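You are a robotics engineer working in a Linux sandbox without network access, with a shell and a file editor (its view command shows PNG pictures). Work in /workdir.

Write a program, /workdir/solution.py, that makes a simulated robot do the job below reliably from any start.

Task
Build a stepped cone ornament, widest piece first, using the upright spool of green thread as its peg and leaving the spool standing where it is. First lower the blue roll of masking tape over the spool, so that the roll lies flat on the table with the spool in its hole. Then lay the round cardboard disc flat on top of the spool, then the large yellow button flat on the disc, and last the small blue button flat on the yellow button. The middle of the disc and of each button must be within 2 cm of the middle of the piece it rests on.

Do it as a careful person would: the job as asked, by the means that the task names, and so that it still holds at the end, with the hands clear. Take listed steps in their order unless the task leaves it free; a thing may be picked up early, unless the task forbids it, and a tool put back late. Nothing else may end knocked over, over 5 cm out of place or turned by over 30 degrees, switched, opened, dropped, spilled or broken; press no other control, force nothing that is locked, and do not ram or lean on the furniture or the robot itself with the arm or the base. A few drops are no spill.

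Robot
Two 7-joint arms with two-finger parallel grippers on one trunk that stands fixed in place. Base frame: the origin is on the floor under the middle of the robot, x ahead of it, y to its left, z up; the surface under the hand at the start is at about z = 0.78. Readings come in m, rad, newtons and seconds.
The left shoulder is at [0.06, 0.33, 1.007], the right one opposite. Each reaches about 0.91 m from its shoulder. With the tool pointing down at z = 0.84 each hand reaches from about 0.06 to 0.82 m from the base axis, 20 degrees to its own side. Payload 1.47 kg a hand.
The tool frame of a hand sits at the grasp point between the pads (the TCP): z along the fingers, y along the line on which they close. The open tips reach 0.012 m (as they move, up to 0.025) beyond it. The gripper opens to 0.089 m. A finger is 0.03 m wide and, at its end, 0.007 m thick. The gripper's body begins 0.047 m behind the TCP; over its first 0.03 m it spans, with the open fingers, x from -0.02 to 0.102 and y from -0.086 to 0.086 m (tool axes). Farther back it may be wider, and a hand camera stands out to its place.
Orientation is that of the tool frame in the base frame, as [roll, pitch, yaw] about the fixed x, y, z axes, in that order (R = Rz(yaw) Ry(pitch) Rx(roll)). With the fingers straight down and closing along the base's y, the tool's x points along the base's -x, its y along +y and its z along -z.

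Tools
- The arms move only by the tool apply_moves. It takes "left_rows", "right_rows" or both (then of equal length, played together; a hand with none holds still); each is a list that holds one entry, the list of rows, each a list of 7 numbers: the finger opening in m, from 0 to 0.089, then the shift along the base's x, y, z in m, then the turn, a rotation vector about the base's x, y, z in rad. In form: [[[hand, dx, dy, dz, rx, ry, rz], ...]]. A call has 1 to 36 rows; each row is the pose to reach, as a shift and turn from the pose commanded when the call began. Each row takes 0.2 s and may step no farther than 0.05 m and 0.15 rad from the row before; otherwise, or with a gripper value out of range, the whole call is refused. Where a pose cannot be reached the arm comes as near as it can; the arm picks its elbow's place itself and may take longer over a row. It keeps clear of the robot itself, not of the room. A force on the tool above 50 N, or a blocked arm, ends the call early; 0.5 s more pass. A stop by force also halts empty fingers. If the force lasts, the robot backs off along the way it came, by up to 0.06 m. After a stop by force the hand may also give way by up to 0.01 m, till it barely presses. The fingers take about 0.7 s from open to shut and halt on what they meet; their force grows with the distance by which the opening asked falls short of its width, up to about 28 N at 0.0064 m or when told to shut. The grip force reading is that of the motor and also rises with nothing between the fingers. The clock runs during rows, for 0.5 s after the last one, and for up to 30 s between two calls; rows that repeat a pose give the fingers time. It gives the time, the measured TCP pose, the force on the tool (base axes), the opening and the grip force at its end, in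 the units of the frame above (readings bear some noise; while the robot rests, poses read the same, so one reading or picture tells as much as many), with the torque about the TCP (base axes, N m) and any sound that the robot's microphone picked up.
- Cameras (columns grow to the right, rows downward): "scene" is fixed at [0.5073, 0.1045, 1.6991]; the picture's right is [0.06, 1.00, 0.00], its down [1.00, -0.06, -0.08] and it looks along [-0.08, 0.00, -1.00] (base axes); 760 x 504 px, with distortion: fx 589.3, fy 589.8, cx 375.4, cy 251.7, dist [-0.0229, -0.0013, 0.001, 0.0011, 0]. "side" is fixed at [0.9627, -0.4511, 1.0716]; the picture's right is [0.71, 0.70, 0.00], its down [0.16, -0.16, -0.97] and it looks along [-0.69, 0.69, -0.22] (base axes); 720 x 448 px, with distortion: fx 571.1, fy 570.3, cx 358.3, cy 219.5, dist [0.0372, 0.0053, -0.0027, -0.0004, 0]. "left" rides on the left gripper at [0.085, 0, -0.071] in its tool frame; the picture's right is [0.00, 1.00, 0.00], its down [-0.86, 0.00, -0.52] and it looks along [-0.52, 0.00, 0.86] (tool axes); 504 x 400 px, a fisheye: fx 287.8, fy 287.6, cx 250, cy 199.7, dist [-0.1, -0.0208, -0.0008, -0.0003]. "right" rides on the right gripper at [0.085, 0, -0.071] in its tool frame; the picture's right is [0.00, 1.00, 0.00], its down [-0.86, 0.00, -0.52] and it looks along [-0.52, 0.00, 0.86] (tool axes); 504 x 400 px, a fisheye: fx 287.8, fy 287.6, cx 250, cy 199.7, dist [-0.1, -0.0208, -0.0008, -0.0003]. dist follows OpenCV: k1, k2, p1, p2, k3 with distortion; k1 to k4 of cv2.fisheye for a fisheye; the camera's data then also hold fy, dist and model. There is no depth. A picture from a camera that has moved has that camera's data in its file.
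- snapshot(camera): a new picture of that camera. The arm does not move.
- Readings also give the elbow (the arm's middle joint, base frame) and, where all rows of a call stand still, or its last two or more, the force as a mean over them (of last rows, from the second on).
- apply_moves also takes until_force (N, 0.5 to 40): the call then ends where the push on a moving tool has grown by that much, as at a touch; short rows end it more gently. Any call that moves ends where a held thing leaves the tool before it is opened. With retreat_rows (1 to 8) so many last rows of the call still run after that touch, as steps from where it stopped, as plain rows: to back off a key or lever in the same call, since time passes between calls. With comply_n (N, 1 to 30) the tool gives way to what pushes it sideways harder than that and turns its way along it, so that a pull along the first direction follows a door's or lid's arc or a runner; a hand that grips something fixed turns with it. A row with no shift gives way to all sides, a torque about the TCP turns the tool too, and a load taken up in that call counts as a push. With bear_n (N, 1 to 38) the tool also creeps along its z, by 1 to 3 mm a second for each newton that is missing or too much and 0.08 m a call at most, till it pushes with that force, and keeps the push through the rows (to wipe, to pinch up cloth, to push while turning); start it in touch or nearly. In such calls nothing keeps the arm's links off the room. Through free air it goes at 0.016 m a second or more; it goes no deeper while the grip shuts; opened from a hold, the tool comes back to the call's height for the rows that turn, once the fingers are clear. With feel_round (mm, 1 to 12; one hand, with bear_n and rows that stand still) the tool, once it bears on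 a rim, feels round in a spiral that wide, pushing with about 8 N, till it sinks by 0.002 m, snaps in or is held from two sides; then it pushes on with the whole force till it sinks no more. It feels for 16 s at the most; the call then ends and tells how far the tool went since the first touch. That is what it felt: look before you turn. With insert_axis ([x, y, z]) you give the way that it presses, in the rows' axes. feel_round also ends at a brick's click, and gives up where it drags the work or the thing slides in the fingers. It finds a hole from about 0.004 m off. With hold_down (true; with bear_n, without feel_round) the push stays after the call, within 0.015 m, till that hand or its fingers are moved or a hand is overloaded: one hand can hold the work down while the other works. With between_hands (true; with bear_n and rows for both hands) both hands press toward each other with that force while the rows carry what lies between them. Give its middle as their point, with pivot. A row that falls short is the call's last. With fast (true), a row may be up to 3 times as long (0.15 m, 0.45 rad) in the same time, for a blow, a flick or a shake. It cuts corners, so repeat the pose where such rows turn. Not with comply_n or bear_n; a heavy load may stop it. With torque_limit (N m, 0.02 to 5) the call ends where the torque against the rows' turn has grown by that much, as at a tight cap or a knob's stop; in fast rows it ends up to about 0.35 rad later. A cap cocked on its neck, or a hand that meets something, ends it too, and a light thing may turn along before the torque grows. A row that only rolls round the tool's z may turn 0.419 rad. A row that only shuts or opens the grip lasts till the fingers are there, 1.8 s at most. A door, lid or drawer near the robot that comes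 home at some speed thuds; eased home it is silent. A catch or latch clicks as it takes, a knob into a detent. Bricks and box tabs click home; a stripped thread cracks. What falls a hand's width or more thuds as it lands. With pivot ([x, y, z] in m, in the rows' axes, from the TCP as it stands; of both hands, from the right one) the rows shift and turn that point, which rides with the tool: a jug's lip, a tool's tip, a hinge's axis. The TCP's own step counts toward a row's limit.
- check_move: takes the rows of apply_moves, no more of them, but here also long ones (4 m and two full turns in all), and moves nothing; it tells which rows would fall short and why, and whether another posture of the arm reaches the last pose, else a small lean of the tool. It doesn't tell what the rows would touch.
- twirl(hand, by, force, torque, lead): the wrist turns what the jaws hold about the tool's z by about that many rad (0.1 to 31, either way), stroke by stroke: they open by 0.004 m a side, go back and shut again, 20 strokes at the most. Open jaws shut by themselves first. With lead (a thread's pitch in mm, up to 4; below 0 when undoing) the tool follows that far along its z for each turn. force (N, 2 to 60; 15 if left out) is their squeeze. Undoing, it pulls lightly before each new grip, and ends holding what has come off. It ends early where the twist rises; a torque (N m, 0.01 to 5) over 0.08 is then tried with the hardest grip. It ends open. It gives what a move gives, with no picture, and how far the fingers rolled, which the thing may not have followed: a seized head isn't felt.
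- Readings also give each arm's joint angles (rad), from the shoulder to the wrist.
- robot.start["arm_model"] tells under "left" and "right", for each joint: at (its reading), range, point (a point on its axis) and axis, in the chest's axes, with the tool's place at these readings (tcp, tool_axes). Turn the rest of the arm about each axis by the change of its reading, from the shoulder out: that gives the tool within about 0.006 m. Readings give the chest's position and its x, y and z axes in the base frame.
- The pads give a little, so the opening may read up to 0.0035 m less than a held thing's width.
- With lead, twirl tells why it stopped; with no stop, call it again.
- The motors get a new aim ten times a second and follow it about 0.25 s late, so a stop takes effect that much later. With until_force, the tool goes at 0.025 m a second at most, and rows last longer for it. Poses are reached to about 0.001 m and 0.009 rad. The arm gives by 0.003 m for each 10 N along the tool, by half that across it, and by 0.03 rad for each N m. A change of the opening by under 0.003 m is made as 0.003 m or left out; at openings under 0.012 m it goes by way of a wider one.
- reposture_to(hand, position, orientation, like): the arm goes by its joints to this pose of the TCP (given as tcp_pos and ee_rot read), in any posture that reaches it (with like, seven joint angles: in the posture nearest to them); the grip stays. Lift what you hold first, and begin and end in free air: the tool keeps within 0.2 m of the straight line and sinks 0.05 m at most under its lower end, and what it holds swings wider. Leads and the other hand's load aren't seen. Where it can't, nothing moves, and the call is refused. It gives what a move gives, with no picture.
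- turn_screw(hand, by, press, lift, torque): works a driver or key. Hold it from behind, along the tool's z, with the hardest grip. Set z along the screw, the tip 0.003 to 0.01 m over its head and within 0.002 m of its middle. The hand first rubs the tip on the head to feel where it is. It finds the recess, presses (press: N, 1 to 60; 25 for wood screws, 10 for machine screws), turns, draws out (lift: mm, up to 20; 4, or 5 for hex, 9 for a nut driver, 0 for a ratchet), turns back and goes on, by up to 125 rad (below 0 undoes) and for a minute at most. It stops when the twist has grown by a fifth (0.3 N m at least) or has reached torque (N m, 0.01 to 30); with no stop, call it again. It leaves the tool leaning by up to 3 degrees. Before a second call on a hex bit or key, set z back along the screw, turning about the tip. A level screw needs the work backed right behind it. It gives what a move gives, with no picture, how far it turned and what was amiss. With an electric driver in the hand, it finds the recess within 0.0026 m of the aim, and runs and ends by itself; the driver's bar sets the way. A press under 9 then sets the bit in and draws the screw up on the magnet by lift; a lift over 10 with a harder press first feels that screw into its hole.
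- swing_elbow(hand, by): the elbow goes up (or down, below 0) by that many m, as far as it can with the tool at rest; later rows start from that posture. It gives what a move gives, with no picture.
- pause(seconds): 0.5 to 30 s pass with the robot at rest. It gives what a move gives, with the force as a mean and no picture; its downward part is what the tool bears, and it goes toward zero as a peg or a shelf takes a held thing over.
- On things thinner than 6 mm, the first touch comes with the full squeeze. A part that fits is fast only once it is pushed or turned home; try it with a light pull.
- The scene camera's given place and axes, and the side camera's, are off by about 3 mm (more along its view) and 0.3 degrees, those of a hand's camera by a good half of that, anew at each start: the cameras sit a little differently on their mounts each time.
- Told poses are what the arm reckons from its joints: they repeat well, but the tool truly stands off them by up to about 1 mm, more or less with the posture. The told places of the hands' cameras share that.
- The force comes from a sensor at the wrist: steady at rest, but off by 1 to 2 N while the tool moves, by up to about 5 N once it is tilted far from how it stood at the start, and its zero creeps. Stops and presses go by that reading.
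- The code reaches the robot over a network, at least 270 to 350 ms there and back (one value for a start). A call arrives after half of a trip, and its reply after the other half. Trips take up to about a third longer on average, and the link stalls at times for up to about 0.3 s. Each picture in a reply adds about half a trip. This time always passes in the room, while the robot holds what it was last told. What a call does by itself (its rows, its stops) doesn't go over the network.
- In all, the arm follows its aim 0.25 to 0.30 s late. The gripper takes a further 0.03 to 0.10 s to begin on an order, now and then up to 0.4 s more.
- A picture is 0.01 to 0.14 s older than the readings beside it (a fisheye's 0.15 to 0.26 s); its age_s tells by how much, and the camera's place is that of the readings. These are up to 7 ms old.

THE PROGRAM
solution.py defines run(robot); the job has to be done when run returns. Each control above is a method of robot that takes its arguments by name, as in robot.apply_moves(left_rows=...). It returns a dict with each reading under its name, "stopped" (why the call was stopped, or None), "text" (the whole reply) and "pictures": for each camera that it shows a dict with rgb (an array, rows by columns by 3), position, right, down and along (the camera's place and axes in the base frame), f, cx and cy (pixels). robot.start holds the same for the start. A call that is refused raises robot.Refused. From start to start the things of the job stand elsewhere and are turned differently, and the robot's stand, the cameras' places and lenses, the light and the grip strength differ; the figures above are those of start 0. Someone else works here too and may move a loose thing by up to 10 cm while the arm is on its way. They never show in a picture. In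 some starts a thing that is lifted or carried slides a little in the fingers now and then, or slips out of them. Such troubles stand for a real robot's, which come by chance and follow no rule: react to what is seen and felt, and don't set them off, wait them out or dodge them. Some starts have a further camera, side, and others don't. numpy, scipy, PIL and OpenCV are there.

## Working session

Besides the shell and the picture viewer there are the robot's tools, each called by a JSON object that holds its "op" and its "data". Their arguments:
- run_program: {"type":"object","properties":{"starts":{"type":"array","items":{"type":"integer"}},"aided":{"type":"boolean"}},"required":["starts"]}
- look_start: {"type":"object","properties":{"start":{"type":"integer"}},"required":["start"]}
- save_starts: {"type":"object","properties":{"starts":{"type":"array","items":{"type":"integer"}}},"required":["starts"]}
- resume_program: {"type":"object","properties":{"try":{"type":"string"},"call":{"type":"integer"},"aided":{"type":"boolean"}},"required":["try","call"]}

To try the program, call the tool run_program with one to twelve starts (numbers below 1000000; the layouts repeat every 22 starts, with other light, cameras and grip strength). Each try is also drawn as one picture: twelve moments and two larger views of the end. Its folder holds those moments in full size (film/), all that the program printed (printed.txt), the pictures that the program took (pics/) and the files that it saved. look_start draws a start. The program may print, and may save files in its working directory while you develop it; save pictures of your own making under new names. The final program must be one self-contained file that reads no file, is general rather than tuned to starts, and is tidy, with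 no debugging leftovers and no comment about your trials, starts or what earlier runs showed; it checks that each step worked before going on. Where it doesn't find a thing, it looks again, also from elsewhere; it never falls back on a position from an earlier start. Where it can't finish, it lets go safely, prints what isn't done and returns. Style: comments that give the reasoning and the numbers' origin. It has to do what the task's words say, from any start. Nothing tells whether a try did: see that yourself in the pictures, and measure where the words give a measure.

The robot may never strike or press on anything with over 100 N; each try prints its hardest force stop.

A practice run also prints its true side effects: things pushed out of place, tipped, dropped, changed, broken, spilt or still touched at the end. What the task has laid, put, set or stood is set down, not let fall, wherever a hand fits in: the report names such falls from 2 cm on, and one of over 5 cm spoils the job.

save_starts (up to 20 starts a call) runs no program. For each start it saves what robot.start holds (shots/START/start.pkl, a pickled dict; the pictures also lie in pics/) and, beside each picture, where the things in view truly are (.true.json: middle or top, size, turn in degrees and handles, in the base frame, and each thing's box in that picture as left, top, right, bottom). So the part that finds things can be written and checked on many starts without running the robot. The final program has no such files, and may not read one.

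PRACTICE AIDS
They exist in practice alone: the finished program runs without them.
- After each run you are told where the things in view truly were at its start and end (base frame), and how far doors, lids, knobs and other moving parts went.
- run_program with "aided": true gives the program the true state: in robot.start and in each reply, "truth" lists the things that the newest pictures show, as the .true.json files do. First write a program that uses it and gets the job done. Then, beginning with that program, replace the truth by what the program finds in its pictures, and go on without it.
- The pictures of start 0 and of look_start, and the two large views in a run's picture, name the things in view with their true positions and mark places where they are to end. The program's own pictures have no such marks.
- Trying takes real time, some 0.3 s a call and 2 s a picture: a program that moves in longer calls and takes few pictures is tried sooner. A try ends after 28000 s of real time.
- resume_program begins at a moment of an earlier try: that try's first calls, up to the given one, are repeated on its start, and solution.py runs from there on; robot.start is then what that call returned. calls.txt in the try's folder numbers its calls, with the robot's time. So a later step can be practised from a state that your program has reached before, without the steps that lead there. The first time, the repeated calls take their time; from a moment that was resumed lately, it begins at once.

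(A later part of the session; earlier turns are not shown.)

{"op": "run_program", "data": {"starts": [330,331,332,333,334,335,336,337,338,339,340]}}

```text
start 330: the program ran to its end; ended at 166 s after 95 calls; force stops 0; side effects: none; picture: runs/050_start330/film.png
truly, at the start (base frame, m): masking tape middle [0.491, 0.235, 0.792], turned -13.0 degrees; marble table top [0.785, 0.0, 0.78], turned -90.0 degrees; cardboard disc middle [0.618, -0.011, 0.782], turned -43.0 degrees; thread spool middle [0.637, 0.121, 0.801], turned -90.0 degrees; button middle [0.515, -0.016, 0.782], turned 139.0 degrees; button middle [0.456, 0.027, 0.782], turned 109.0 degrees; wide blue brush middle [0.665, 0.37, 0.786], turned -88.0 degrees; thin red brush middle [0.7, 0.36, 0.783], turned -82.0 degrees
truly, at the end (base frame, m): masking tape middle [0.636, 0.12, 0.792], turned 6.0 degrees; marble table top [0.785, 0.0, 0.78], turned -90.0 degrees; cardboard disc middle [0.638, 0.12, 0.825], turned -31.0 degrees; thread spool middle [0.637, 0.121, 0.801], turned -90.0 degrees; button middle [0.64, 0.122, 0.829], turned 158.0 degrees; button middle [0.64, 0.122, 0.832], turned 127.0 degrees
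The ornament is built.

start 331: the program ran to its end; ended at 186 s after 100 calls; force stops 0; side effects: none; picture: runs/050_start331/film.png
truly, at the start (base frame, m): masking tape middle [0.433, 0.328, 0.792], turned -83.0 degrees; marble table top [0.785, 0.0, 0.78], turned -90.0 degrees; cardboard disc middle [0.451, -0.145, 0.782], turned -17.0 degrees; thread spool middle [0.76, 0.175, 0.801], turned -90.0 degrees; button middle [0.592, -0.172, 0.782], turned 23.0 degrees; button middle [0.47, 0.012, 0.782], turned 109.0 degrees; button middle [0.695, -0.262, 0.782], turned -90.0 degrees; button middle [0.678, -0.335, 0.782], turned 51.0 degrees; button middle [0.669, -0.372, 0.782], turned 98.0 degrees; wide blue brush middle [0.665, 0.37, 0.786], turned -88.0 degrees
truly, at the end (base frame, m): masking tape middle [0.76, 0.175, 0.792], turned -66.0 degrees; marble table top [0.785, 0.0, 0.78], turned -90.0 degrees; cardboard disc middle [0.761, 0.173, 0.825], turned 21.0 degrees; thread spool middle [0.76, 0.175, 0.801], turned -90.0 degrees; button middle [0.761, 0.173, 0.829], turned 54.0 degrees; button middle [0.761, 0.174, 0.832], turned 168.0 degrees
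truly, parts that move: glue gun trigger turns from 0 (shut) to 24 (open) degrees: -0 at the start, -0 to -0 on the way, -0 at the end; loaded hot glue stick slides from 0 (shut) to 46 (open) mm: 0 at the start, 0 to 0 on the way, 0 at the end
The ornament is built.

start 332: the program ran to its end; ended at 165 s after 89 calls; force stops 0; side effects: none; picture: runs/050_start332/film.png
truly, at the start (base frame, m): masking tape middle [0.535, 0.201, 0.792], turned -71.0 degrees; marble table top [0.785, -0.05, 0.78], turned -90.0 degrees; cardboard disc middle [0.568, -0.156, 0.782], turned 69.0 degrees; thread spool middle [0.675, 0.065, 0.801], turned -90.0 degrees; button middle [0.652, -0.151, 0.782], turned -82.0 degrees; button middle [0.462, -0.064, 0.782], turned -140.0 degrees; button middle [0.695, -0.312, 0.782], turned -90.0 degrees; button middle [0.678, -0.385, 0.782], turned 51.0 degrees; button middle [0.669, -0.422, 0.782], turned 98.0 degrees
truly, at the end (base frame, m): masking tape middle [0.677, 0.064, 0.792], turned -80.0 degrees; marble table top [0.785, -0.05, 0.78], turned -90.0 degrees; cardboard disc middle [0.676, 0.064, 0.825], turned 90.0 degrees; thread spool middle [0.675, 0.065, 0.801], turned -90.0 degrees; button middle [0.675, 0.066, 0.829], turned -67.0 degrees; button middle [0.675, 0.068, 0.832], turned -121.0 degrees
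truly, parts that move: glue gun trigger turns from 0 (shut) to 24 (open) degrees: -0 at the start, -0 to -0 on the way, -0 at the end; loaded hot glue stick slides from 0 (shut) to 46 (open) mm: 0 at the start, 0 to 0 on the way, 0 at the end
The ornament is built.

start 333: the program ran to its end; ended at 177 s after 97 calls; force stops 0; side effects: none; picture: runs/050_start333/film.png
truly, at the start (base frame, m): masking tape middle [0.391, 0.291, 0.792], turned 112.0 degrees; marble table top [0.735, 0.0, 0.78], turned -90.0 degrees; cardboard disc middle [0.375, -0.078, 0.782], turned 124.0 degrees; thread spool middle [0.608, 0.075, 0.801], turned -90.0 degrees; button middle [0.446, 0.041, 0.782], turned -175.0 degrees; button middle [0.479, 0.072, 0.782], turned -133.0 degrees; wide blue brush middle [0.615, 0.37, 0.786], turned -88.0 degrees; thin red brush middle [0.65, 0.36, 0.783], turned -82.0 degrees; red paint pot middle [0.73, 0.27, 0.802], turned -90.0 degrees; red paint cap middle [0.765, 0.325, 0.785], turned -90.0 degrees; button middle [0.645, -0.262, 0.782], turned -90.0 degrees; brush water glass middle [0.75, 0.45, 0.826], turned -90.0 degrees
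truly, at the end (base frame, m): masking tape middle [0.61, 0.073, 0.792], turned 130.0 degrees; marble table top [0.735, 0.0, 0.78], turned -90.0 degrees; cardboard disc middle [0.609, 0.074, 0.825], turned 151.0 degrees; thread spool middle [0.608, 0.075, 0.801], turned -90.0 degrees; button middle [0.61, 0.074, 0.829], turned -164.0 degrees; button middle [0.612, 0.074, 0.832], turned -127.0 degrees; crayon middle [0.615, -0.47, 0.784], turned -90.0 degrees; eraser middle [0.62, -0.57, 0.786], turned -90.0 degrees; wide blue brush middle [0.615, 0.37, 0.786], turned -88.0 degrees; button middle [0.619, -0.372, 0.782], turned 98.0 degrees; button middle [0.628, -0.335, 0.782], turned 51.0 degrees; sponge middle [0.66, 0.57, 0.796]
The ornament is built.

start 334: the program ran to its end; ended at 182 s after 97 calls; force stops 0; side effects: none; picture: runs/050_start334/film.png
truly, at the start (base frame, m): masking tape middle [0.493, 0.233, 0.792], turned -91.0 degrees; marble table top [0.785, 0.0, 0.78], turned -90.0 degrees; cardboard disc middle [0.449, -0.106, 0.782], turned -164.0 degrees; thread spool middle [0.546, 0.07, 0.801], turned -90.0 degrees; button middle [0.505, -0.224, 0.782], turned 164.0 degrees; button middle [0.582, -0.021, 0.782], turned -113.0 degrees; wide blue brush middle [0.665, 0.37, 0.786], turned -88.0 degrees; thin red brush middle [0.7, 0.36, 0.783], turned -82.0 degrees; red paint pot middle [0.78, 0.27, 0.802], turned -90.0 degrees
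truly, at the end (base frame, m): masking tape middle [0.548, 0.069, 0.792], turned -78.0 degrees; marble table top [0.785, 0.0, 0.78], turned -90.0 degrees; cardboard disc middle [0.546, 0.068, 0.825], turned -144.0 degrees; thread spool middle [0.546, 0.07, 0.801], turned -90.0 degrees; button middle [0.545, 0.069, 0.829], turned -169.0 degrees; button middle [0.546, 0.069, 0.832], turned -105.0 degrees
truly, parts that move: loaded hot glue stick slides from 0 (shut) to 46 (open) mm: 0 at the start, 0 to 0 on the way, 0 at the end
The ornament is built.

start 335: the program ran to its end; ended at 162 s after 87 calls; force stops 0; side effects: none; picture: runs/050_start335/film.png
truly, at the start (base frame, m): masking tape middle [0.297, 0.158, 0.792], turned 77.0 degrees; marble table top [0.635, -0.15, 0.78], turned -90.0 degrees; cardboard disc middle [0.273, -0.165, 0.782], turned -49.0 degrees; thread spool middle [0.588, -0.129, 0.801], turned -90.0 degrees; button middle [0.383, -0.145, 0.782], turned 167.0 degrees; button middle [0.404, -0.066, 0.782], turned -23.0 degrees; button middle [0.545, -0.412, 0.782], turned -90.0 degrees; button middle [0.528, -0.485, 0.782], turned 51.0 degrees; button middle [0.519, -0.522, 0.782], turned 98.0 degrees; drip tile middle [0.62, -0.495, 0.783], turned -82.0 degrees; wide blue brush middle [0.515, 0.22, 0.786], turned -88.0 degrees; crayon middle [0.515, -0.62, 0.784], turned -90.0 degrees; hot glue gun middle [0.62, -0.62, 0.832], turned 90.0 degrees; thin red brush middle [0.55, 0.21, 0.783], turned -82.0 degrees; glue gun trigger middle [0.62, -0.614, 0.815], turned to -0.0 degrees (shut 0.0, open 24.0); loaded hot glue stick middle [0.62, -0.667, 0.884], slid to 0.0 (shut 0.0, open 0.046)
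truly, at the end (base frame, m): masking tape middle [0.591, -0.129, 0.792], turned 33.0 degrees; marble table top [0.635, -0.15, 0.78], turned -90.0 degrees; cardboard disc middle [0.59, -0.128, 0.825], turned -66.0 degrees; thread spool middle [0.588, -0.129, 0.801], turned -90.0 degrees; button middle [0.591, -0.13, 0.829], turned 157.0 degrees; button middle [0.592, -0.131, 0.832], turned -39.0 degrees; button middle [0.519, -0.522, 0.782], turned 98.0 degrees; button middle [0.528, -0.485, 0.782], turned 51.0 degrees; crayon middle [0.515, -0.62, 0.784], turned -90.0 degrees; sponge middle [0.56, 0.42, 0.796]; button middle [0.545, -0.412, 0.782], turned -90.0 degrees; sanding block middle [0.56, 0.56, 0.795], turned -90.0 degrees; loaded hot glue stick middle [0.62, -0.667, 0.884], slid to 0.0 (shut 0.0, open 0.046); hot glue gun middle [0.62, -0.62, 0.832], turned 90.0 degrees; drip tile middle [0.62, -0.495, 0.783], turned -82.0 degrees; glue gun trigger middle [0.62, -0.614, 0.815], turned to -0.0 degrees (shut 0.0, open 24.0)
truly, parts that move: glue gun trigger turns from 0 (shut) to 24 (open) degrees: -0 at the start, -0 to -0 on the way, -0 at the end; loaded hot glue stick slides from 0 (shut) to 46 (open) mm: 0 at the start, 0 to 0 on the way, 0 at the end
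The ornament is built.

start 336: the program ran to its end; ended at 163 s after 87 calls; force stops 0; side effects: none; picture: runs/050_start336/film.png
truly, at the start (base frame, m): masking tape middle [0.543, 0.223, 0.792], turned -25.0 degrees; marble table top [0.785, -0.1, 0.78], turned -90.0 degrees; cardboard disc middle [0.459, -0.231, 0.782], turned 0.0 degrees; thread spool middle [0.672, -0.141, 0.801], turned -90.0 degrees; button middle [0.613, -0.248, 0.782], turned 1.0 degrees; button middle [0.527, -0.041, 0.782], turned 132.0 degrees; button middle [0.695, -0.362, 0.782], turned -90.0 degrees; wide blue brush middle [0.665, 0.27, 0.786], turned -88.0 degrees; button middle [0.678, -0.435, 0.782], turned 51.0 degrees; button middle [0.669, -0.472, 0.782], turned 98.0 degrees; thin red brush middle [0.7, 0.26, 0.783], turned -82.0 degrees; red paint pot middle [0.78, 0.17, 0.802], turned -90.0 degrees; crayon middle [0.665, -0.57, 0.784], turned -90.0 degrees; drip tile middle [0.77, -0.445, 0.783], turned -82.0 degrees
truly, at the end (base frame, m): masking tape middle [0.673, -0.142, 0.792], turned 5.0 degrees; marble table top [0.785, -0.1, 0.78], turned -90.0 degrees; cardboard disc middle [0.672, -0.14, 0.825], turned 4.0 degrees; thread spool middle [0.672, -0.141, 0.801], turned -90.0 degrees; button middle [0.673, -0.139, 0.829], turned 12.0 degrees; button middle [0.676, -0.137, 0.832], turned 119.0 degrees
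truly, parts that move: glue gun trigger turns from 0 (shut) to 24 (open) degrees: -0 at the start, -0 to -0 on the way, -0 at the end; loaded hot glue stick slides from 0 (shut) to 46 (open) mm: 0 at the start, 0 to 0 on the way, 0 at the end
The ornament is built.

start 337: the program ran to its end; ended at 153 s after 87 calls; force stops 0; side effects: none; picture: runs/050_start337/film.png
truly, at the start (base frame, m): masking tape middle [0.449, 0.134, 0.792], turned 77.0 degrees; marble table top [0.785, 0.0, 0.78], turned -90.0 degrees; cardboard disc middle [0.563, -0.118, 0.782], turned 51.0 degrees; thread spool middle [0.648, 0.073, 0.801], turned -90.0 degrees; button middle [0.568, -0.029, 0.782], turned -109.0 degrees; button middle [0.478, 0.006, 0.782], turned -64.0 degrees; wide blue brush middle [0.665, 0.37, 0.786], turned -88.0 degrees; button middle [0.695, -0.262, 0.782], turned -90.0 degrees; button middle [0.678, -0.335, 0.782], turned 51.0 degrees; thin red brush middle [0.7, 0.36, 0.783], turned -82.0 degrees; button middle [0.669, -0.372, 0.782], turned 98.0 degrees; red paint pot middle [0.78, 0.27, 0.802], turned -90.0 degrees
truly, at the end (base frame, m): masking tape middle [0.65, 0.074, 0.792], turned 80.0 degrees; marble table top [0.785, 0.0, 0.78], turned -90.0 degrees; cardboard disc middle [0.649, 0.072, 0.825], turned 69.0 degrees; thread spool middle [0.648, 0.073, 0.801], turned -90.0 degrees; button middle [0.649, 0.073, 0.829], turned -99.0 degrees; button middle [0.65, 0.075, 0.832], turned -50.0 degrees
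truly, parts that move: glue gun trigger turns from 0 (shut) to 24 (open) degrees: -0 at the start, -0 to -0 on the way, -0 at the end
The ornament is built.

start 338: the program ran to its end; ended at 217 s after 107 calls; force stops 0; side effects: none; picture: runs/050_start338/film.png
truly, at the start (base frame, m): masking tape middle [0.499, 0.19, 0.792], turned -87.0 degrees; marble table top [0.735, -0.05, 0.78], turned -90.0 degrees; cardboard disc middle [0.451, -0.162, 0.782], turned 78.0 degrees; thread spool middle [0.545, 0.034, 0.801], turned -90.0 degrees; button middle [0.501, -0.218, 0.782], turned -56.0 degrees; button middle [0.506, -0.05, 0.782], turned 157.0 degrees; wide blue brush middle [0.615, 0.32, 0.786], turned -88.0 degrees; thin red brush middle [0.65, 0.31, 0.783], turned -82.0 degrees; button middle [0.645, -0.312, 0.782], turned -90.0 degrees; button middle [0.628, -0.385, 0.782], turned 51.0 degrees; red paint pot middle [0.73, 0.22, 0.802], turned -90.0 degrees; button middle [0.619, -0.422, 0.782], turned 98.0 degrees; red paint cap middle [0.765, 0.275, 0.785], turned -90.0 degrees; drip tile middle [0.72, -0.395, 0.783], turned -82.0 degrees
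truly, at the end (base frame, m): masking tape middle [0.545, 0.033, 0.792], turned -130.0 degrees; marble table top [0.735, -0.05, 0.78], turned -90.0 degrees; cardboard disc middle [0.544, 0.035, 0.825], turned 91.0 degrees; thread spool middle [0.545, 0.034, 0.801], turned -90.0 degrees; button middle [0.543, 0.037, 0.829], turned -18.0 degrees; button middle [0.542, 0.039, 0.832], turned 146.0 degrees; crayon middle [0.615, -0.52, 0.784], turned -90.0 degrees; button middle [0.619, -0.422, 0.782], turned 98.0 degrees; eraser middle [0.62, -0.62, 0.786], turned -90.0 degrees; sponge middle [0.66, 0.52, 0.796]; wide blue brush middle [0.615, 0.32, 0.786], turned -88.0 degrees
The yellow button slipped out of the fingers.
The ornament is built.

start 339: the program ran to its end; ended at 184 s after 99 calls; force stops 0; side effects: none; picture: runs/050_start339/film.png
truly, at the start (base frame, m): masking tape middle [0.494, 0.127, 0.792], turned 111.0 degrees; marble table top [0.785, 0.0, 0.78], turned -90.0 degrees; cardboard disc middle [0.497, -0.104, 0.782], turned -64.0 degrees; thread spool middle [0.651, -0.034, 0.801], turned -90.0 degrees; button middle [0.564, -0.203, 0.782], turned 88.0 degrees; button middle [0.544, 0.034, 0.782], turned -134.0 degrees; button middle [0.678, -0.335, 0.782], turned 51.0 degrees; button middle [0.695, -0.262, 0.782], turned -90.0 degrees; button middle [0.669, -0.372, 0.782], turned 98.0 degrees; crayon middle [0.665, -0.47, 0.784], turned -90.0 degrees; drip tile middle [0.77, -0.345, 0.783], turned -82.0 degrees
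truly, at the end (base frame, m): masking tape middle [0.652, -0.036, 0.792], turned 94.0 degrees; marble table top [0.785, 0.0, 0.78], turned -90.0 degrees; cardboard disc middle [0.653, -0.035, 0.825], turned -64.0 degrees; thread spool middle [0.651, -0.034, 0.801], turned -90.0 degrees; button middle [0.652, -0.033, 0.829], turned 103.0 degrees; button middle [0.653, -0.034, 0.832], turned -144.0 degrees
The ornament is built.

start 340: the program ran to its end; ended at 163 s after 95 calls; force stops 0; side effects: none; picture: runs/050_start340/film.png
truly, at the start (base frame, m): masking tape middle [0.596, 0.021, 0.792], turned 150.0 degrees; marble table top [0.785, 0.05, 0.78], turned -90.0 degrees; cardboard disc middle [0.469, -0.005, 0.782], turned -76.0 degrees; thread spool middle [0.593, 0.136, 0.801], turned -90.0 degrees; button middle [0.413, 0.003, 0.782], turned -118.0 degrees; button middle [0.426, 0.079, 0.782], turned -125.0 degrees; button middle [0.695, -0.212, 0.782], turned -90.0 degrees; button middle [0.678, -0.285, 0.782], turned 51.0 degrees; wide blue brush middle [0.665, 0.42, 0.786], turned -88.0 degrees; button middle [0.669, -0.322, 0.782], turned 98.0 degrees; thin red brush middle [0.7, 0.41, 0.783], turned -82.0 degrees
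truly, at the end (base frame, m): masking tape middle [0.594, 0.136, 0.792], turned 131.0 degrees; marble table top [0.785, 0.05, 0.78], turned -90.0 degrees; cardboard disc middle [0.594, 0.134, 0.825], turned -56.0 degrees; thread spool middle [0.593, 0.136, 0.801], turned -90.0 degrees; button middle [0.594, 0.134, 0.829], turned -97.0 degrees; button middle [0.594, 0.134, 0.832], turned -111.0 degrees
The ornament is built.
```

{"op": "run_program", "data": {"starts": [341,342,343,344,345,346,347,348,349,350,351]}}

```text
start 341: the program ran to its end; ended at 169 s after 89 calls; force stops 0; side effects: none; picture: runs/051_start341/film.png
truly, at the start (base frame, m): masking tape middle [0.543, 0.215, 0.792], turned -71.0 degrees; marble table top [0.785, 0.0, 0.78], turned -90.0 degrees; cardboard disc middle [0.473, -0.135, 0.782], turned -45.0 degrees; thread spool middle [0.632, 0.068, 0.801], turned -90.0 degrees; button middle [0.631, -0.166, 0.782], turned 54.0 degrees; button middle [0.441, 0.039, 0.782], turned -13.0 degrees; button middle [0.695, -0.262, 0.782], turned -90.0 degrees; button middle [0.678, -0.335, 0.782], turned 51.0 degrees; button middle [0.669, -0.372, 0.782], turned 98.0 degrees
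truly, at the end (base frame, m): masking tape middle [0.633, 0.066, 0.792], turned -84.0 degrees; marble table top [0.785, 0.0, 0.78], turned -90.0 degrees; cardboard disc middle [0.633, 0.067, 0.825], turned -20.0 degrees; thread spool middle [0.632, 0.068, 0.801], turned -90.0 degrees; button middle [0.632, 0.069, 0.829], turned 72.0 degrees; button middle [0.632, 0.068, 0.832], turned 1.0 degrees
truly, parts that move: loaded hot glue stick slides from 0 (shut) to 46 (open) mm: 0 at the start, 0 to 0 on the way, 0 at the end
The ornament is built.

start 342: the program ran to its end; ended at 191 s after 99 calls; force stops 0; side effects: none; picture: runs/051_start342/film.png
truly, at the start (base frame, m): masking tape middle [0.63, 0.148, 0.792], turned 94.0 degrees; marble table top [0.735, 0.0, 0.78], turned -90.0 degrees; cardboard disc middle [0.473, -0.089, 0.782], turned 62.0 degrees; thread spool middle [0.608, -0.052, 0.801], turned -90.0 degrees; button middle [0.498, 0.005, 0.782], turned -66.0 degrees; button middle [0.478, 0.041, 0.782], turned -76.0 degrees; button middle [0.645, -0.262, 0.782], turned -90.0 degrees; button middle [0.628, -0.335, 0.782], turned 51.0 degrees; button middle [0.619, -0.372, 0.782], turned 98.0 degrees; wide blue brush middle [0.615, 0.37, 0.786], turned -88.0 degrees; thin red brush middle [0.65, 0.36, 0.783], turned -82.0 degrees; drip tile middle [0.72, -0.345, 0.783], turned -82.0 degrees; crayon middle [0.615, -0.47, 0.784], turned -90.0 degrees; red paint pot middle [0.73, 0.27, 0.802], turned -90.0 degrees
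truly, at the end (base frame, m): masking tape middle [0.607, -0.052, 0.792], turned 79.0 degrees; marble table top [0.735, 0.0, 0.78], turned -90.0 degrees; cardboard disc middle [0.609, -0.052, 0.825], turned 30.0 degrees; thread spool middle [0.608, -0.052, 0.801], turned -90.0 degrees; button middle [0.61, -0.051, 0.829], turned -63.0 degrees; button middle [0.61, -0.052, 0.832], turned -91.0 degrees; crayon middle [0.615, -0.47, 0.784], turned -90.0 degrees; eraser middle [0.62, -0.57, 0.786], turned -90.0 degrees; wide blue brush middle [0.615, 0.37, 0.786], turned -88.0 degrees; button middle [0.619, -0.372, 0.782], turned 98.0 degrees
truly, parts that move: loaded hot glue stick slides from 0 (shut) to 46 (open) mm: 0 at the start, 0 to 0 on the way, 0 at the end; glue gun trigger turns from 0 (shut) to 24 (open) degrees: -0 at the start, -0 to -0 on the way, -0 at the end
The ornament is built.

start 343: the program ran to its end; ended at 153 s after 87 calls; force stops 0; side effects: none; picture: runs/051_start343/film.png
truly, at the start (base frame, m): masking tape middle [0.518, 0.195, 0.792], turned 132.0 degrees; marble table top [0.785, 0.05, 0.78], turned -90.0 degrees; cardboard disc middle [0.562, -0.014, 0.782], turned -22.0 degrees; thread spool middle [0.699, 0.077, 0.801], turned -90.0 degrees; button middle [0.533, -0.081, 0.782], turned 25.0 degrees; button middle [0.45, 0.052, 0.782], turned -107.0 degrees; button middle [0.695, -0.212, 0.782], turned -90.0 degrees; button middle [0.678, -0.285, 0.782], turned 51.0 degrees; button middle [0.669, -0.322, 0.782], turned 98.0 degrees; crayon middle [0.665, -0.42, 0.784], turned -90.0 degrees; drip tile middle [0.77, -0.295, 0.783], turned -82.0 degrees
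truly, at the end (base frame, m): masking tape middle [0.697, 0.076, 0.792], turned 124.0 degrees; marble table top [0.785, 0.05, 0.78], turned -90.0 degrees; cardboard disc middle [0.701, 0.076, 0.825], turned -10.0 degrees; thread spool middle [0.699, 0.077, 0.801], turned -90.0 degrees; button middle [0.701, 0.078, 0.829], turned 45.0 degrees; button middle [0.702, 0.078, 0.832], turned -96.0 degrees
The ornament is built.

start 344: the program ran to its end; ended at 162 s after 87 calls; force stops 0; side effects: none; picture: runs/051_start344/film.png
truly, at the start (base frame, m): masking tape middle [0.51, 0.111, 0.792], turned -175.0 degrees; marble table top [0.735, 0.05, 0.78], turned -90.0 degrees; cardboard disc middle [0.387, 0.008, 0.782], turned -173.0 degrees; thread spool middle [0.692, 0.089, 0.801], turned -90.0 degrees; button middle [0.557, -0.026, 0.782], turned -4.0 degrees; button middle [0.571, 0.247, 0.782], turned 171.0 degrees; wide blue brush middle [0.615, 0.42, 0.786], turned -88.0 degrees; thin red brush middle [0.65, 0.41, 0.783], turned -82.0 degrees; red paint pot middle [0.73, 0.32, 0.802], turned -90.0 degrees; red paint cap middle [0.765, 0.375, 0.785], turned -90.0 degrees; button middle [0.645, -0.212, 0.782], turned -90.0 degrees; button middle [0.628, -0.285, 0.782], turned 51.0 degrees; brush water glass middle [0.75, 0.5, 0.826], turned -90.0 degrees; button middle [0.619, -0.322, 0.782], turned 98.0 degrees; sponge middle [0.66, 0.62, 0.796]; crayon middle [0.615, -0.42, 0.784], turned -90.0 degrees
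truly, at the end (base frame, m): masking tape middle [0.694, 0.088, 0.792], turned -174.0 degrees; marble table top [0.735, 0.05, 0.78], turned -90.0 degrees; cardboard disc middle [0.694, 0.088, 0.825], turned -179.0 degrees; thread spool middle [0.692, 0.089, 0.801], turned -90.0 degrees; button middle [0.695, 0.089, 0.829], turned 9.0 degrees; button middle [0.694, 0.087, 0.832], turned 160.0 degrees; eraser middle [0.62, -0.52, 0.786], turned -90.0 degrees; wide blue brush middle [0.615, 0.42, 0.786], turned -88.0 degrees; crayon middle [0.615, -0.42, 0.784], turned -90.0 degrees; thin red brush middle [0.65, 0.41, 0.783], turned -82.0 degrees; button middle [0.619, -0.322, 0.782], turned 98.0 degrees
truly, parts that move: loaded hot glue stick slides from 0 (shut) to 46 (open) mm: 0 at the start, 0 to 0 on the way, 0 at the end
The ornament is built.

start 345: the program ran to its end; ended at 165 s after 87 calls; force stops 0; side effects: none; picture: runs/051_start345/film.png
truly, at the start (base frame, m): masking tape middle [0.549, 0.311, 0.792], turned 50.0 degrees; marble table top [0.785, 0.0, 0.78], turned -90.0 degrees; cardboard disc middle [0.552, -0.116, 0.782], turned 17.0 degrees; thread spool middle [0.718, 0.082, 0.801], turned -90.0 degrees; button middle [0.582, -0.211, 0.782], turned -158.0 degrees; button middle [0.51, 0.004, 0.782], turned 82.0 degrees; button middle [0.695, -0.262, 0.782], turned -90.0 degrees; wide blue brush middle [0.665, 0.37, 0.786], turned -88.0 degrees; button middle [0.678, -0.335, 0.782], turned 51.0 degrees; button middle [0.669, -0.372, 0.782], turned 98.0 degrees; thin red brush middle [0.7, 0.36, 0.783], turned -82.0 degrees; red paint pot middle [0.78, 0.27, 0.802], turned -90.0 degrees; crayon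 middle [0.665, -0.47, 0.784], turned -90.0 degrees; drip tile middle [0.77, -0.345, 0.783], turned -82.0 degrees
truly, at the end (base frame, m): masking tape middle [0.716, 0.082, 0.792], turned 19.0 degrees; marble table top [0.785, 0.0, 0.78], turned -90.0 degrees; cardboard disc middle [0.719, 0.081, 0.825], turned 39.0 degrees; thread spool middle [0.718, 0.082, 0.801], turned -90.0 degrees; button middle [0.719, 0.081, 0.829], turned -132.0 degrees; button middle [0.72, 0.081, 0.832], turned 98.0 degrees
truly, parts that move: glue gun trigger turns from 0 (shut) to 24 (open) degrees: -0 at the start, -0 to -0 on the way, -0 at the end; loaded hot glue stick slides from 0 (shut) to 46 (open) mm: 0 at the start, 0 to 0 on the way, 0 at the end
The ornament is built.

start 346: the program ran to its end; ended at 172 s after 95 calls; force stops 0; side effects: none; picture: runs/051_start346/film.png
truly, at the start (base frame, m): masking tape middle [0.491, 0.269, 0.792], turned 158.0 degrees; marble table top [0.785, 0.0, 0.78], turned -90.0 degrees; cardboard disc middle [0.493, -0.112, 0.782], turned 155.0 degrees; thread spool middle [0.746, 0.086, 0.801], turned -90.0 degrees; button middle [0.576, -0.07, 0.782], turned -170.0 degrees; button middle [0.477, 0.023, 0.782], turned 138.0 degrees; wide blue brush middle [0.665, 0.37, 0.786], turned -88.0 degrees; thin red brush middle [0.7, 0.36, 0.783], turned -82.0 degrees; red paint pot middle [0.78, 0.27, 0.802], turned -90.0 degrees
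truly, at the end (base frame, m): masking tape middle [0.746, 0.087, 0.792], turned -168.0 degrees; marble table top [0.785, 0.0, 0.78], turned -90.0 degrees; cardboard disc middle [0.747, 0.085, 0.825], turned 147.0 degrees; thread spool middle [0.746, 0.086, 0.801], turned -90.0 degrees; button middle [0.747, 0.086, 0.829], turned -150.0 degrees; button middle [0.747, 0.086, 0.832], turned 156.0 degrees
The ornament is built.

start 347: the program ran to its end; ended at 203 s after 103 calls; force stops 0; side effects: none; picture: runs/051_start347/film.png
truly, at the start (base frame, m): masking tape middle [0.64, 0.105, 0.792], turned -174.0 degrees; marble table top [0.735, 0.0, 0.78], turned -90.0 degrees; cardboard disc middle [0.436, -0.122, 0.782], turned -166.0 degrees; thread spool middle [0.55, 0.026, 0.801], turned -90.0 degrees; button middle [0.56, -0.139, 0.782], turned -41.0 degrees; button middle [0.346, 0.07, 0.782], turned -23.0 degrees; wide blue brush middle [0.615, 0.37, 0.786], turned -88.0 degrees; thin red brush middle [0.65, 0.36, 0.783], turned -82.0 degrees; red paint pot middle [0.73, 0.27, 0.802], turned -90.0 degrees; red paint cap middle [0.765, 0.325, 0.785], turned -90.0 degrees; button middle [0.645, -0.262, 0.782], turned -90.0 degrees
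truly, at the end (base frame, m): masking tape middle [0.55, 0.02, 0.792], turned 175.0 degrees; marble table top [0.735, 0.0, 0.78], turned -90.0 degrees; cardboard disc middle [0.55, 0.022, 0.825], turned -149.0 degrees; thread spool middle [0.549, 0.023, 0.801], turned -91.0 degrees; button middle [0.549, 0.024, 0.829], turned -26.0 degrees; button middle [0.55, 0.024, 0.832], turned -11.0 degrees; eraser middle [0.62, -0.57, 0.786], turned -90.0 degrees; wide blue brush middle [0.615, 0.37, 0.786], turned -88.0 degrees; button middle [0.619, -0.372, 0.782], turned 98.0 degrees
The roll of tape slipped out of the fingers.
The ornament is built.

start 348: the program ran to its end; ended at 178 s after 97 calls; force stops 0; side effects: none; picture: runs/051_start348/film.png
truly, at the start (base frame, m): masking tape middle [0.517, 0.211, 0.792], turned -180.0 degrees; marble table top [0.785, -0.1, 0.78], turned -90.0 degrees; cardboard disc middle [0.574, -0.122, 0.782], turned 58.0 degrees; thread spool middle [0.457, -0.149, 0.801], turned -90.0 degrees; button middle [0.599, -0.193, 0.782], turned -78.0 degrees; button middle [0.576, -0.021, 0.782], turned 13.0 degrees; wide blue brush middle [0.665, 0.27, 0.786], turned -88.0 degrees; thin red brush middle [0.7, 0.26, 0.783], turned -82.0 degrees; red paint pot middle [0.78, 0.17, 0.802], turned -90.0 degrees; red paint cap middle [0.815, 0.225, 0.785], turned -90.0 degrees
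truly, at the end (base frame, m): masking tape middle [0.456, -0.151, 0.792], turned 145.0 degrees; marble table top [0.785, -0.1, 0.78], turned -90.0 degrees; cardboard disc middle [0.458, -0.148, 0.825], turned 61.0 degrees; thread spool middle [0.457, -0.149, 0.801], turned -90.0 degrees; button middle [0.458, -0.147, 0.829], turned -68.0 degrees; button middle [0.46, -0.148, 0.832], turned 6.0 degrees
The ornament is built.

start 349: the program ran to its end; ended at 237 s after 127 calls; force stops 0; side effects: none; picture: runs/051_start349/film.png
truly, at the start (base frame, m): masking tape middle [0.286, 0.119, 0.792], turned 1.0 degrees; marble table top [0.585, -0.1, 0.78], turned -90.0 degrees; cardboard disc middle [0.355, -0.131, 0.782], turned 20.0 degrees; thread spool middle [0.652, -0.054, 0.801], turned -90.0 degrees; button middle [0.326, -0.074, 0.782], turned 82.0 degrees; button middle [0.443, -0.021, 0.782], turned -84.0 degrees; wide blue brush middle [0.465, 0.27, 0.786], turned -88.0 degrees; button middle [0.495, -0.362, 0.782], turned -90.0 degrees; thin red brush middle [0.5, 0.26, 0.783], turned -82.0 degrees; red paint pot middle [0.58, 0.17, 0.802], turned -90.0 degrees; button middle [0.478, -0.435, 0.782], turned 51.0 degrees; red paint cap middle [0.615, 0.225, 0.785], turned -90.0 degrees; button middle [0.469, -0.472, 0.782], turned 98.0 degrees; drip tile middle [0.57, -0.445, 0.783], turned -82.0 degrees; brush water glass middle [0.6, 0.35, 0.826], turned -90.0 degrees
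truly, at the end (base frame, m): masking tape middle [0.652, -0.055, 0.792], turned -40.0 degrees; marble table top [0.585, -0.1, 0.78], turned -90.0 degrees; cardboard disc middle [0.654, -0.053, 0.825], turned -19.0 degrees; thread spool middle [0.652, -0.054, 0.801], turned -90.0 degrees; button middle [0.654, -0.054, 0.829], turned 51.0 degrees; button middle [0.655, -0.054, 0.832], turned -101.0 degrees; button middle [0.469, -0.472, 0.782], turned 98.0 degrees; crayon middle [0.465, -0.57, 0.784], turned -90.0 degrees; button middle [0.478, -0.435, 0.782], turned 51.0 degrees; sponge middle [0.51, 0.47, 0.796]; loaded hot glue stick middle [0.57, -0.617, 0.884], slid to 0.0 (shut 0.0, open 0.046); button middle [0.495, -0.362, 0.782], turned -90.0 degrees; hot glue gun middle [0.57, -0.57, 0.832], turned 90.0 degrees; sanding block middle [0.51, 0.61, 0.795], turned -90.0 degrees; eraser middle [0.47, -0.67, 0.786], turned -90.0 degrees; glue gun trigger middle [0.57, -0.564, 0.815], turned to -0.0 degrees (shut 0.0, open 24.0)
truly, parts that move: loaded hot glue stick slides from 0 (shut) to 46 (open) mm: 0 at the start, 0 to 0 on the way, 0 at the end; glue gun trigger turns from 0 (shut) to 24 (open) degrees: -0 at the start, -0 to -0 on the way, -0 at the end
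The roll of tape slipped out of the fingers.
The ornament is built.

start 350: the program ran to its end; ended at 165 s after 95 calls; force stops 0; side effects: none; picture: runs/051_start350/film.png
truly, at the start (base frame, m): masking tape middle [0.514, 0.238, 0.792], turned 86.0 degrees; marble table top [0.735, 0.05, 0.78], turned -90.0 degrees; cardboard disc middle [0.522, -0.05, 0.782], turned 112.0 degrees; thread spool middle [0.663, 0.017, 0.801], turned -90.0 degrees; button middle [0.487, 0.016, 0.782], turned -7.0 degrees; button middle [0.486, 0.105, 0.782], turned -172.0 degrees; red paint pot middle [0.73, 0.32, 0.802], turned -90.0 degrees; wide blue brush middle [0.615, 0.42, 0.786], turned -88.0 degrees; thin red brush middle [0.65, 0.41, 0.783], turned -82.0 degrees; red paint cap middle [0.765, 0.375, 0.785], turned -90.0 degrees; button middle [0.645, -0.212, 0.782], turned -90.0 degrees; brush water glass middle [0.75, 0.5, 0.826], turned -90.0 degrees; button middle [0.628, -0.285, 0.782], turned 51.0 degrees; button middle [0.619, -0.322, 0.782], turned 98.0 degrees; plywood base middle [0.88, 0.38, 0.783], turned -95.0 degrees; crayon middle [0.615, -0.42, 0.784], turned -90.0 degrees
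truly, at the end (base frame, m): masking tape middle [0.664, 0.016, 0.792], turned 41.0 degrees; marble table top [0.735, 0.05, 0.78], turned -90.0 degrees; cardboard disc middle [0.663, 0.016, 0.825], turned 125.0 degrees; thread spool middle [0.663, 0.017, 0.801], turned -90.0 degrees; button middle [0.664, 0.017, 0.829], turned 0.0 degrees; button middle [0.665, 0.018, 0.832], turned -173.0 degrees; eraser middle [0.62, -0.52, 0.786], turned -90.0 degrees; crayon middle [0.615, -0.42, 0.784], turned -90.0 degrees; wide blue brush middle [0.615, 0.42, 0.786], turned -88.0 degrees; button middle [0.619, -0.322, 0.782], turned 98.0 degrees; thin red brush middle [0.65, 0.41, 0.783], turned -82.0 degrees
truly, parts that move: loaded hot glue stick slides from 0 (shut) to 46 (open) mm: 0 at the start, 0 to 0 on the way, 0 at the end
The ornament is built.

start 351: the program ran to its end; ended at 154 s after 87 calls; force stops 0; side effects: none; picture: runs/051_start351/film.png
truly, at the start (base frame, m): masking tape middle [0.728, 0.193, 0.792], turned 163.0 degrees; marble table top [0.735, 0.05, 0.78], turned -90.0 degrees; cardboard disc middle [0.406, -0.102, 0.782], turned 158.0 degrees; thread spool middle [0.585, 0.057, 0.801], turned -90.0 degrees; button middle [0.453, -0.013, 0.782], turned 88.0 degrees; button middle [0.4, 0.028, 0.782], turned -89.0 degrees; button middle [0.645, -0.212, 0.782], turned -90.0 degrees; button middle [0.628, -0.285, 0.782], turned 51.0 degrees; button middle [0.619, -0.322, 0.782], turned 98.0 degrees; wide blue brush middle [0.615, 0.42, 0.786], turned -88.0 degrees; thin red brush middle [0.65, 0.41, 0.783], turned -82.0 degrees; drip tile middle [0.72, -0.295, 0.783], turned -82.0 degrees; red paint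 pot middle [0.73, 0.32, 0.802], turned -90.0 degrees; crayon middle [0.615, -0.42, 0.784], turned -90.0 degrees
truly, at the end (base frame, m): masking tape middle [0.584, 0.057, 0.792], turned 148.0 degrees; marble table top [0.735, 0.05, 0.78], turned -90.0 degrees; cardboard disc middle [0.585, 0.056, 0.825], turned -179.0 degrees; thread spool middle [0.585, 0.057, 0.801], turned -90.0 degrees; button middle [0.586, 0.057, 0.829], turned 101.0 degrees; button middle [0.587, 0.058, 0.832], turned -78.0 degrees; eraser middle [0.62, -0.52, 0.786], turned -90.0 degrees; crayon middle [0.615, -0.42, 0.784], turned -90.0 degrees; wide blue brush middle [0.615, 0.42, 0.786], turned -88.0 degrees; button middle [0.619, -0.322, 0.782], turned 98.0 degrees; thin red brush middle [0.65, 0.41, 0.783], turned -82.0 degrees
truly, parts that move: loaded hot glue stick slides from 0 (shut) to 46 (open) mm: 0 at the start, 0 to 0 on the way, 0 at the end; glue gun trigger turns from 0 (shut) to 24 (open) degrees: -0 at the start, -0 to -0 on the way, -0 at the end
The ornament is built.
```

View /workdir/runs/050_start338/film.png

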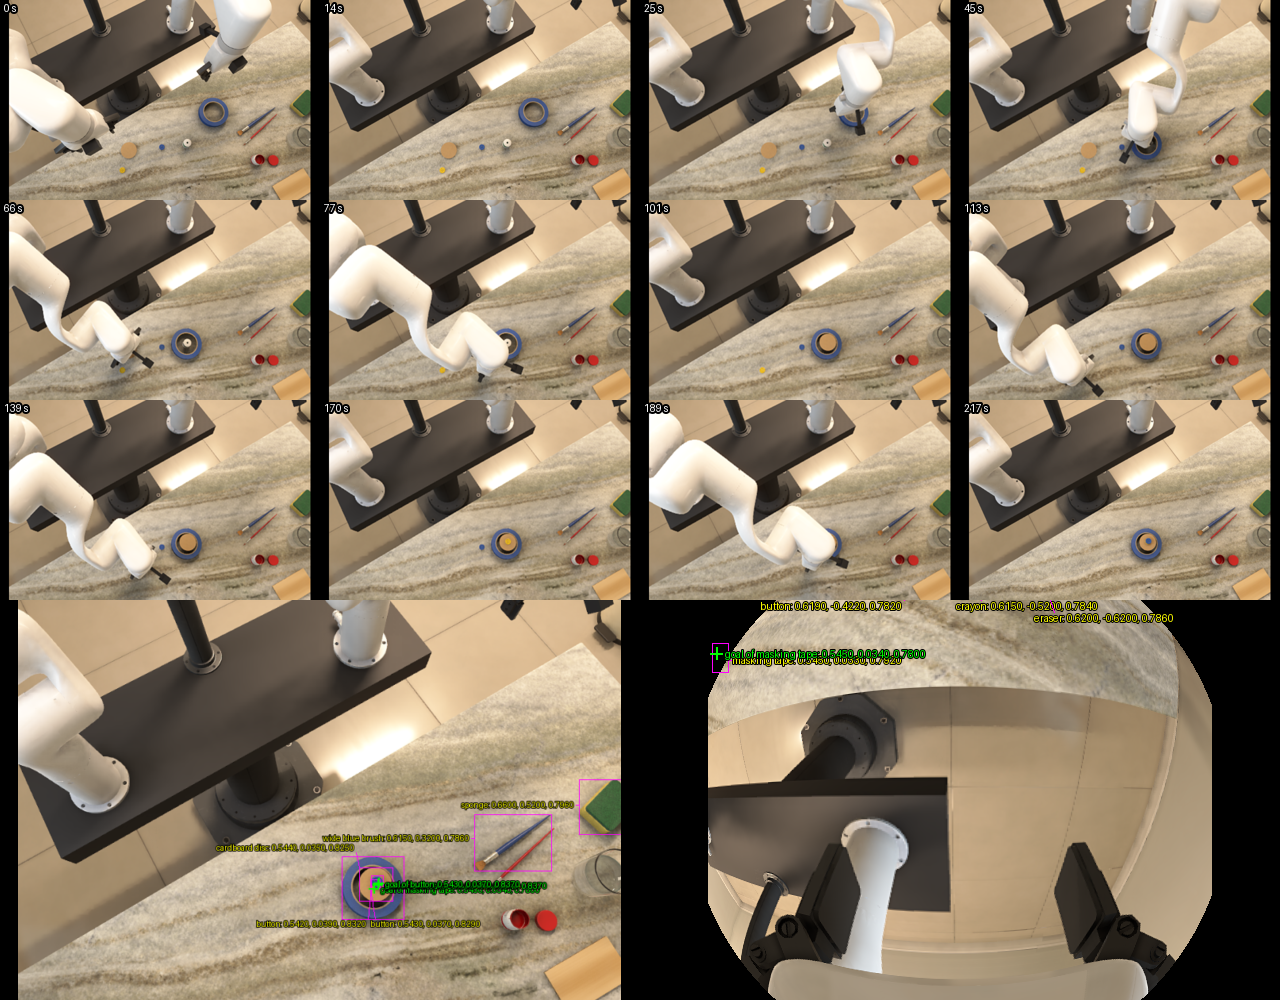

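View /workdir/runs/051_start347/film.png

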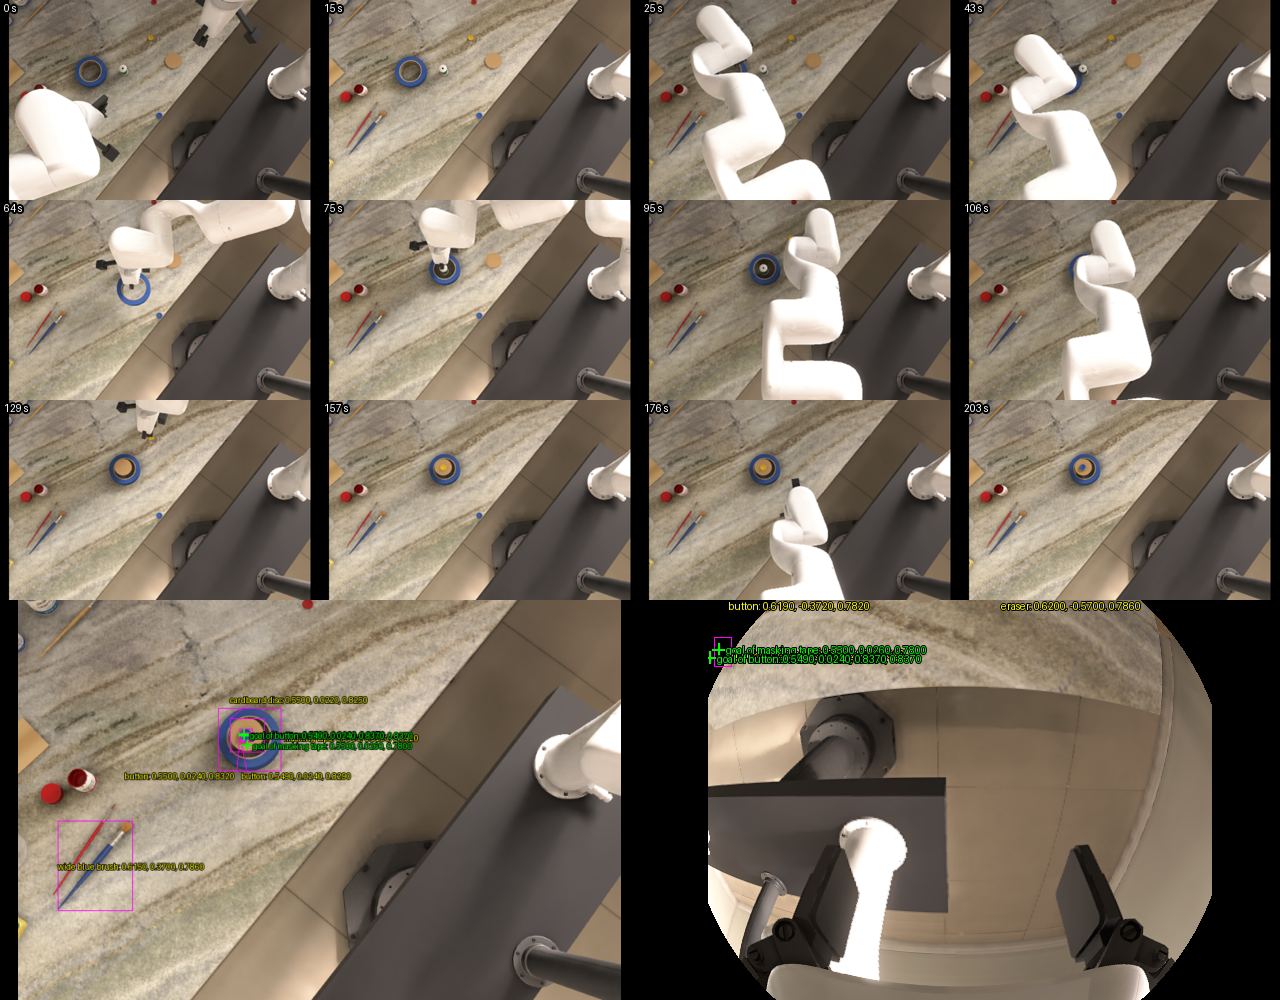

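View /workdir/runs/051_start349/film.png

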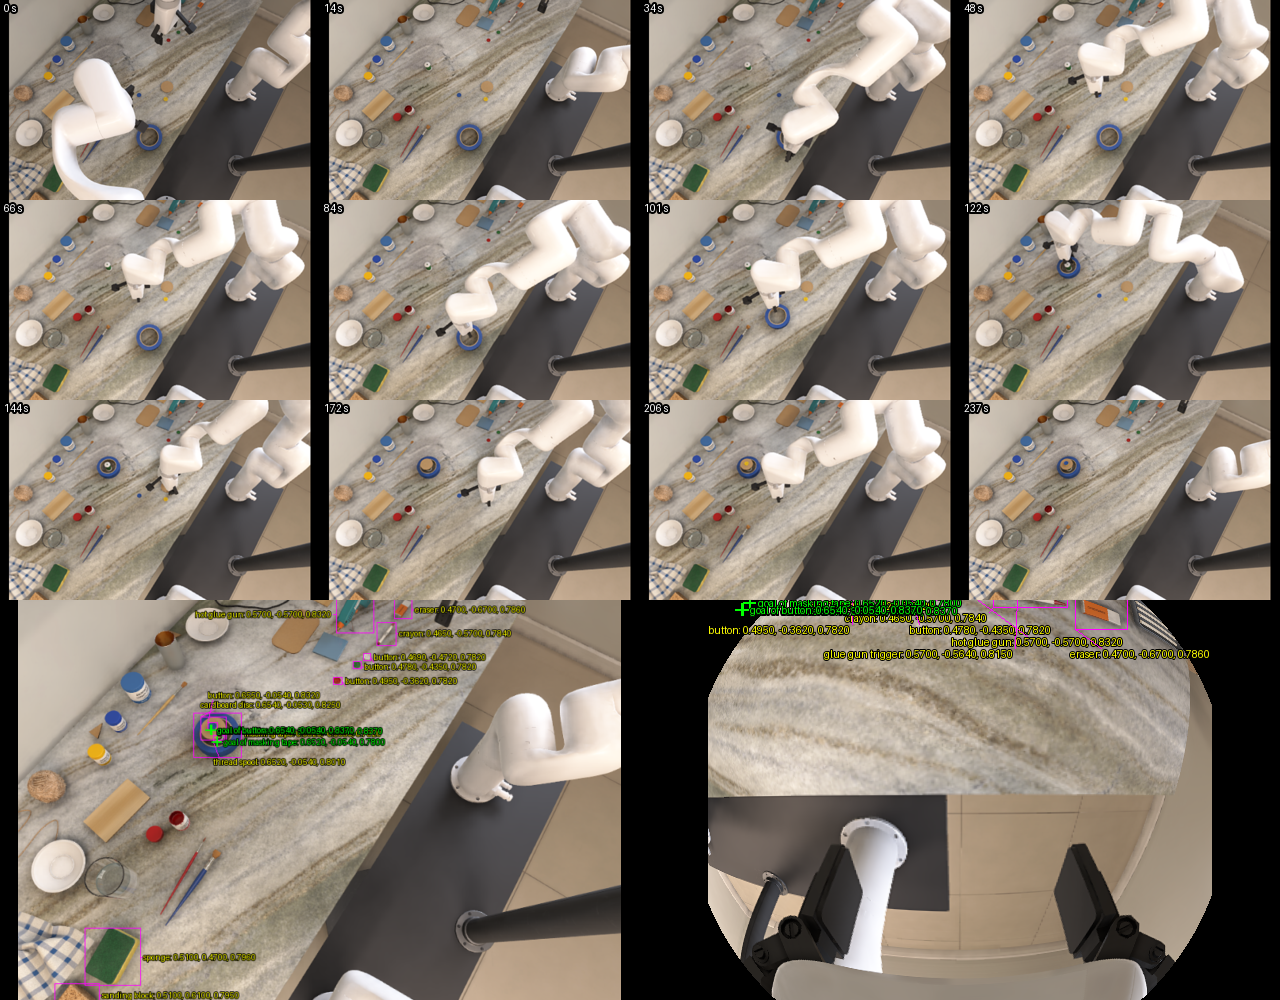

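```bash
cd /workdir && ls runs/051_start347 runs/051_start347/pics | head -60; sed -n 1,45p runs/051_start347/calls.txt | cut -c1-220; cat runs/051_start347/printed.txt; cmp dev/main.py solution.py && echo same
```

```text
runs/051_start347:
calls.txt
film
film.png
pics
printed.txt
solution.py

runs/051_start347/pics:
000_left.json
000_left.png
000_right.json
000_right.png
000_scene.json
000_scene.png
000_side.json
000_side.png
007_scene.json
007_scene.png
009_left.json
009_left.png
012_left.json
012_left.png
016_left.json
016_left.png
027_left.json
027_left.png
033_right.json
033_right.png
039_right.json
039_right.png
052_left.json
052_left.png
055_left.json
055_left.png
059_left.json
059_left.png
068_left.json
068_left.png
076_left.json
076_left.png
080_right.json
080_right.png
084_right.json
084_right.png
092_right.json
092_right.png
102_left.json
102_left.png
104_left.json
104_left.png
108_left.json
108_left.png
116_left.json
116_left.png
124_left.json
124_left.png
1 5.2 s apply_moves
2 7.0 s apply_moves
3 12.4 s apply_moves
4 14.2 s apply_moves
5 14.5 s snapshot
6 19.5 s apply_moves
7 19.9 s snapshot
8 22.3 s apply_moves
9 22.7 s snapshot
10 25.4 s apply_moves
11 27.5 s apply_moves
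12 27.9 s snapshot
13 29.2 s apply_moves
14 32.1 s apply_moves
15 33.6 s apply_moves
16 36.2 s apply_moves
17 37.4 s apply_moves
18 38.7 s apply_moves
19 40.4 s apply_moves
20 42.1 s apply_moves
21 42.6 s snapshot
22 46.7 s apply_moves
23 51.6 s apply_moves
24 53.8 s apply_moves
25 54.1 s snapshot
26 55.4 s apply_moves
27 58.6 s apply_moves
28 60.4 s apply_moves
29 63.2 s apply_moves
30 63.6 s snapshot
31 65.6 s apply_moves
32 68.9 s apply_moves
33 72.6 s apply_moves
34 73.8 s apply_moves
35 75.1 s apply_moves
36 77.4 s apply_moves
37 81.5 s apply_moves
38 85.8 s apply_moves
39 86.3 s snapshot
40 89.0 s apply_moves
41 89.3 s snapshot
42 91.7 s apply_moves
43 94.6 s apply_moves
44 95.1 s snapshot
45 96.4 s apply_moves
The roll of tape slipped out of the fingers.
The ornament is built.
same
```

```bash
cd /workdir && python3 - <<'EOF'
from PIL import Image
fs=['012_left','016_left','027_left','033_right','039_right','052_left']
ims=[Image.open(f'runs/051_start347/pics/{f}.png').convert('RGB') for f in fs]
w,h=ims[0].size
s=Image.new('RGB',(3*w,2*h))
for i,im in enumerate(ims): s.paste(im,((i%3)*w,(i//3)*h))
s.save('/tmp/a.png')
EOF
```

```text
(no output)
```

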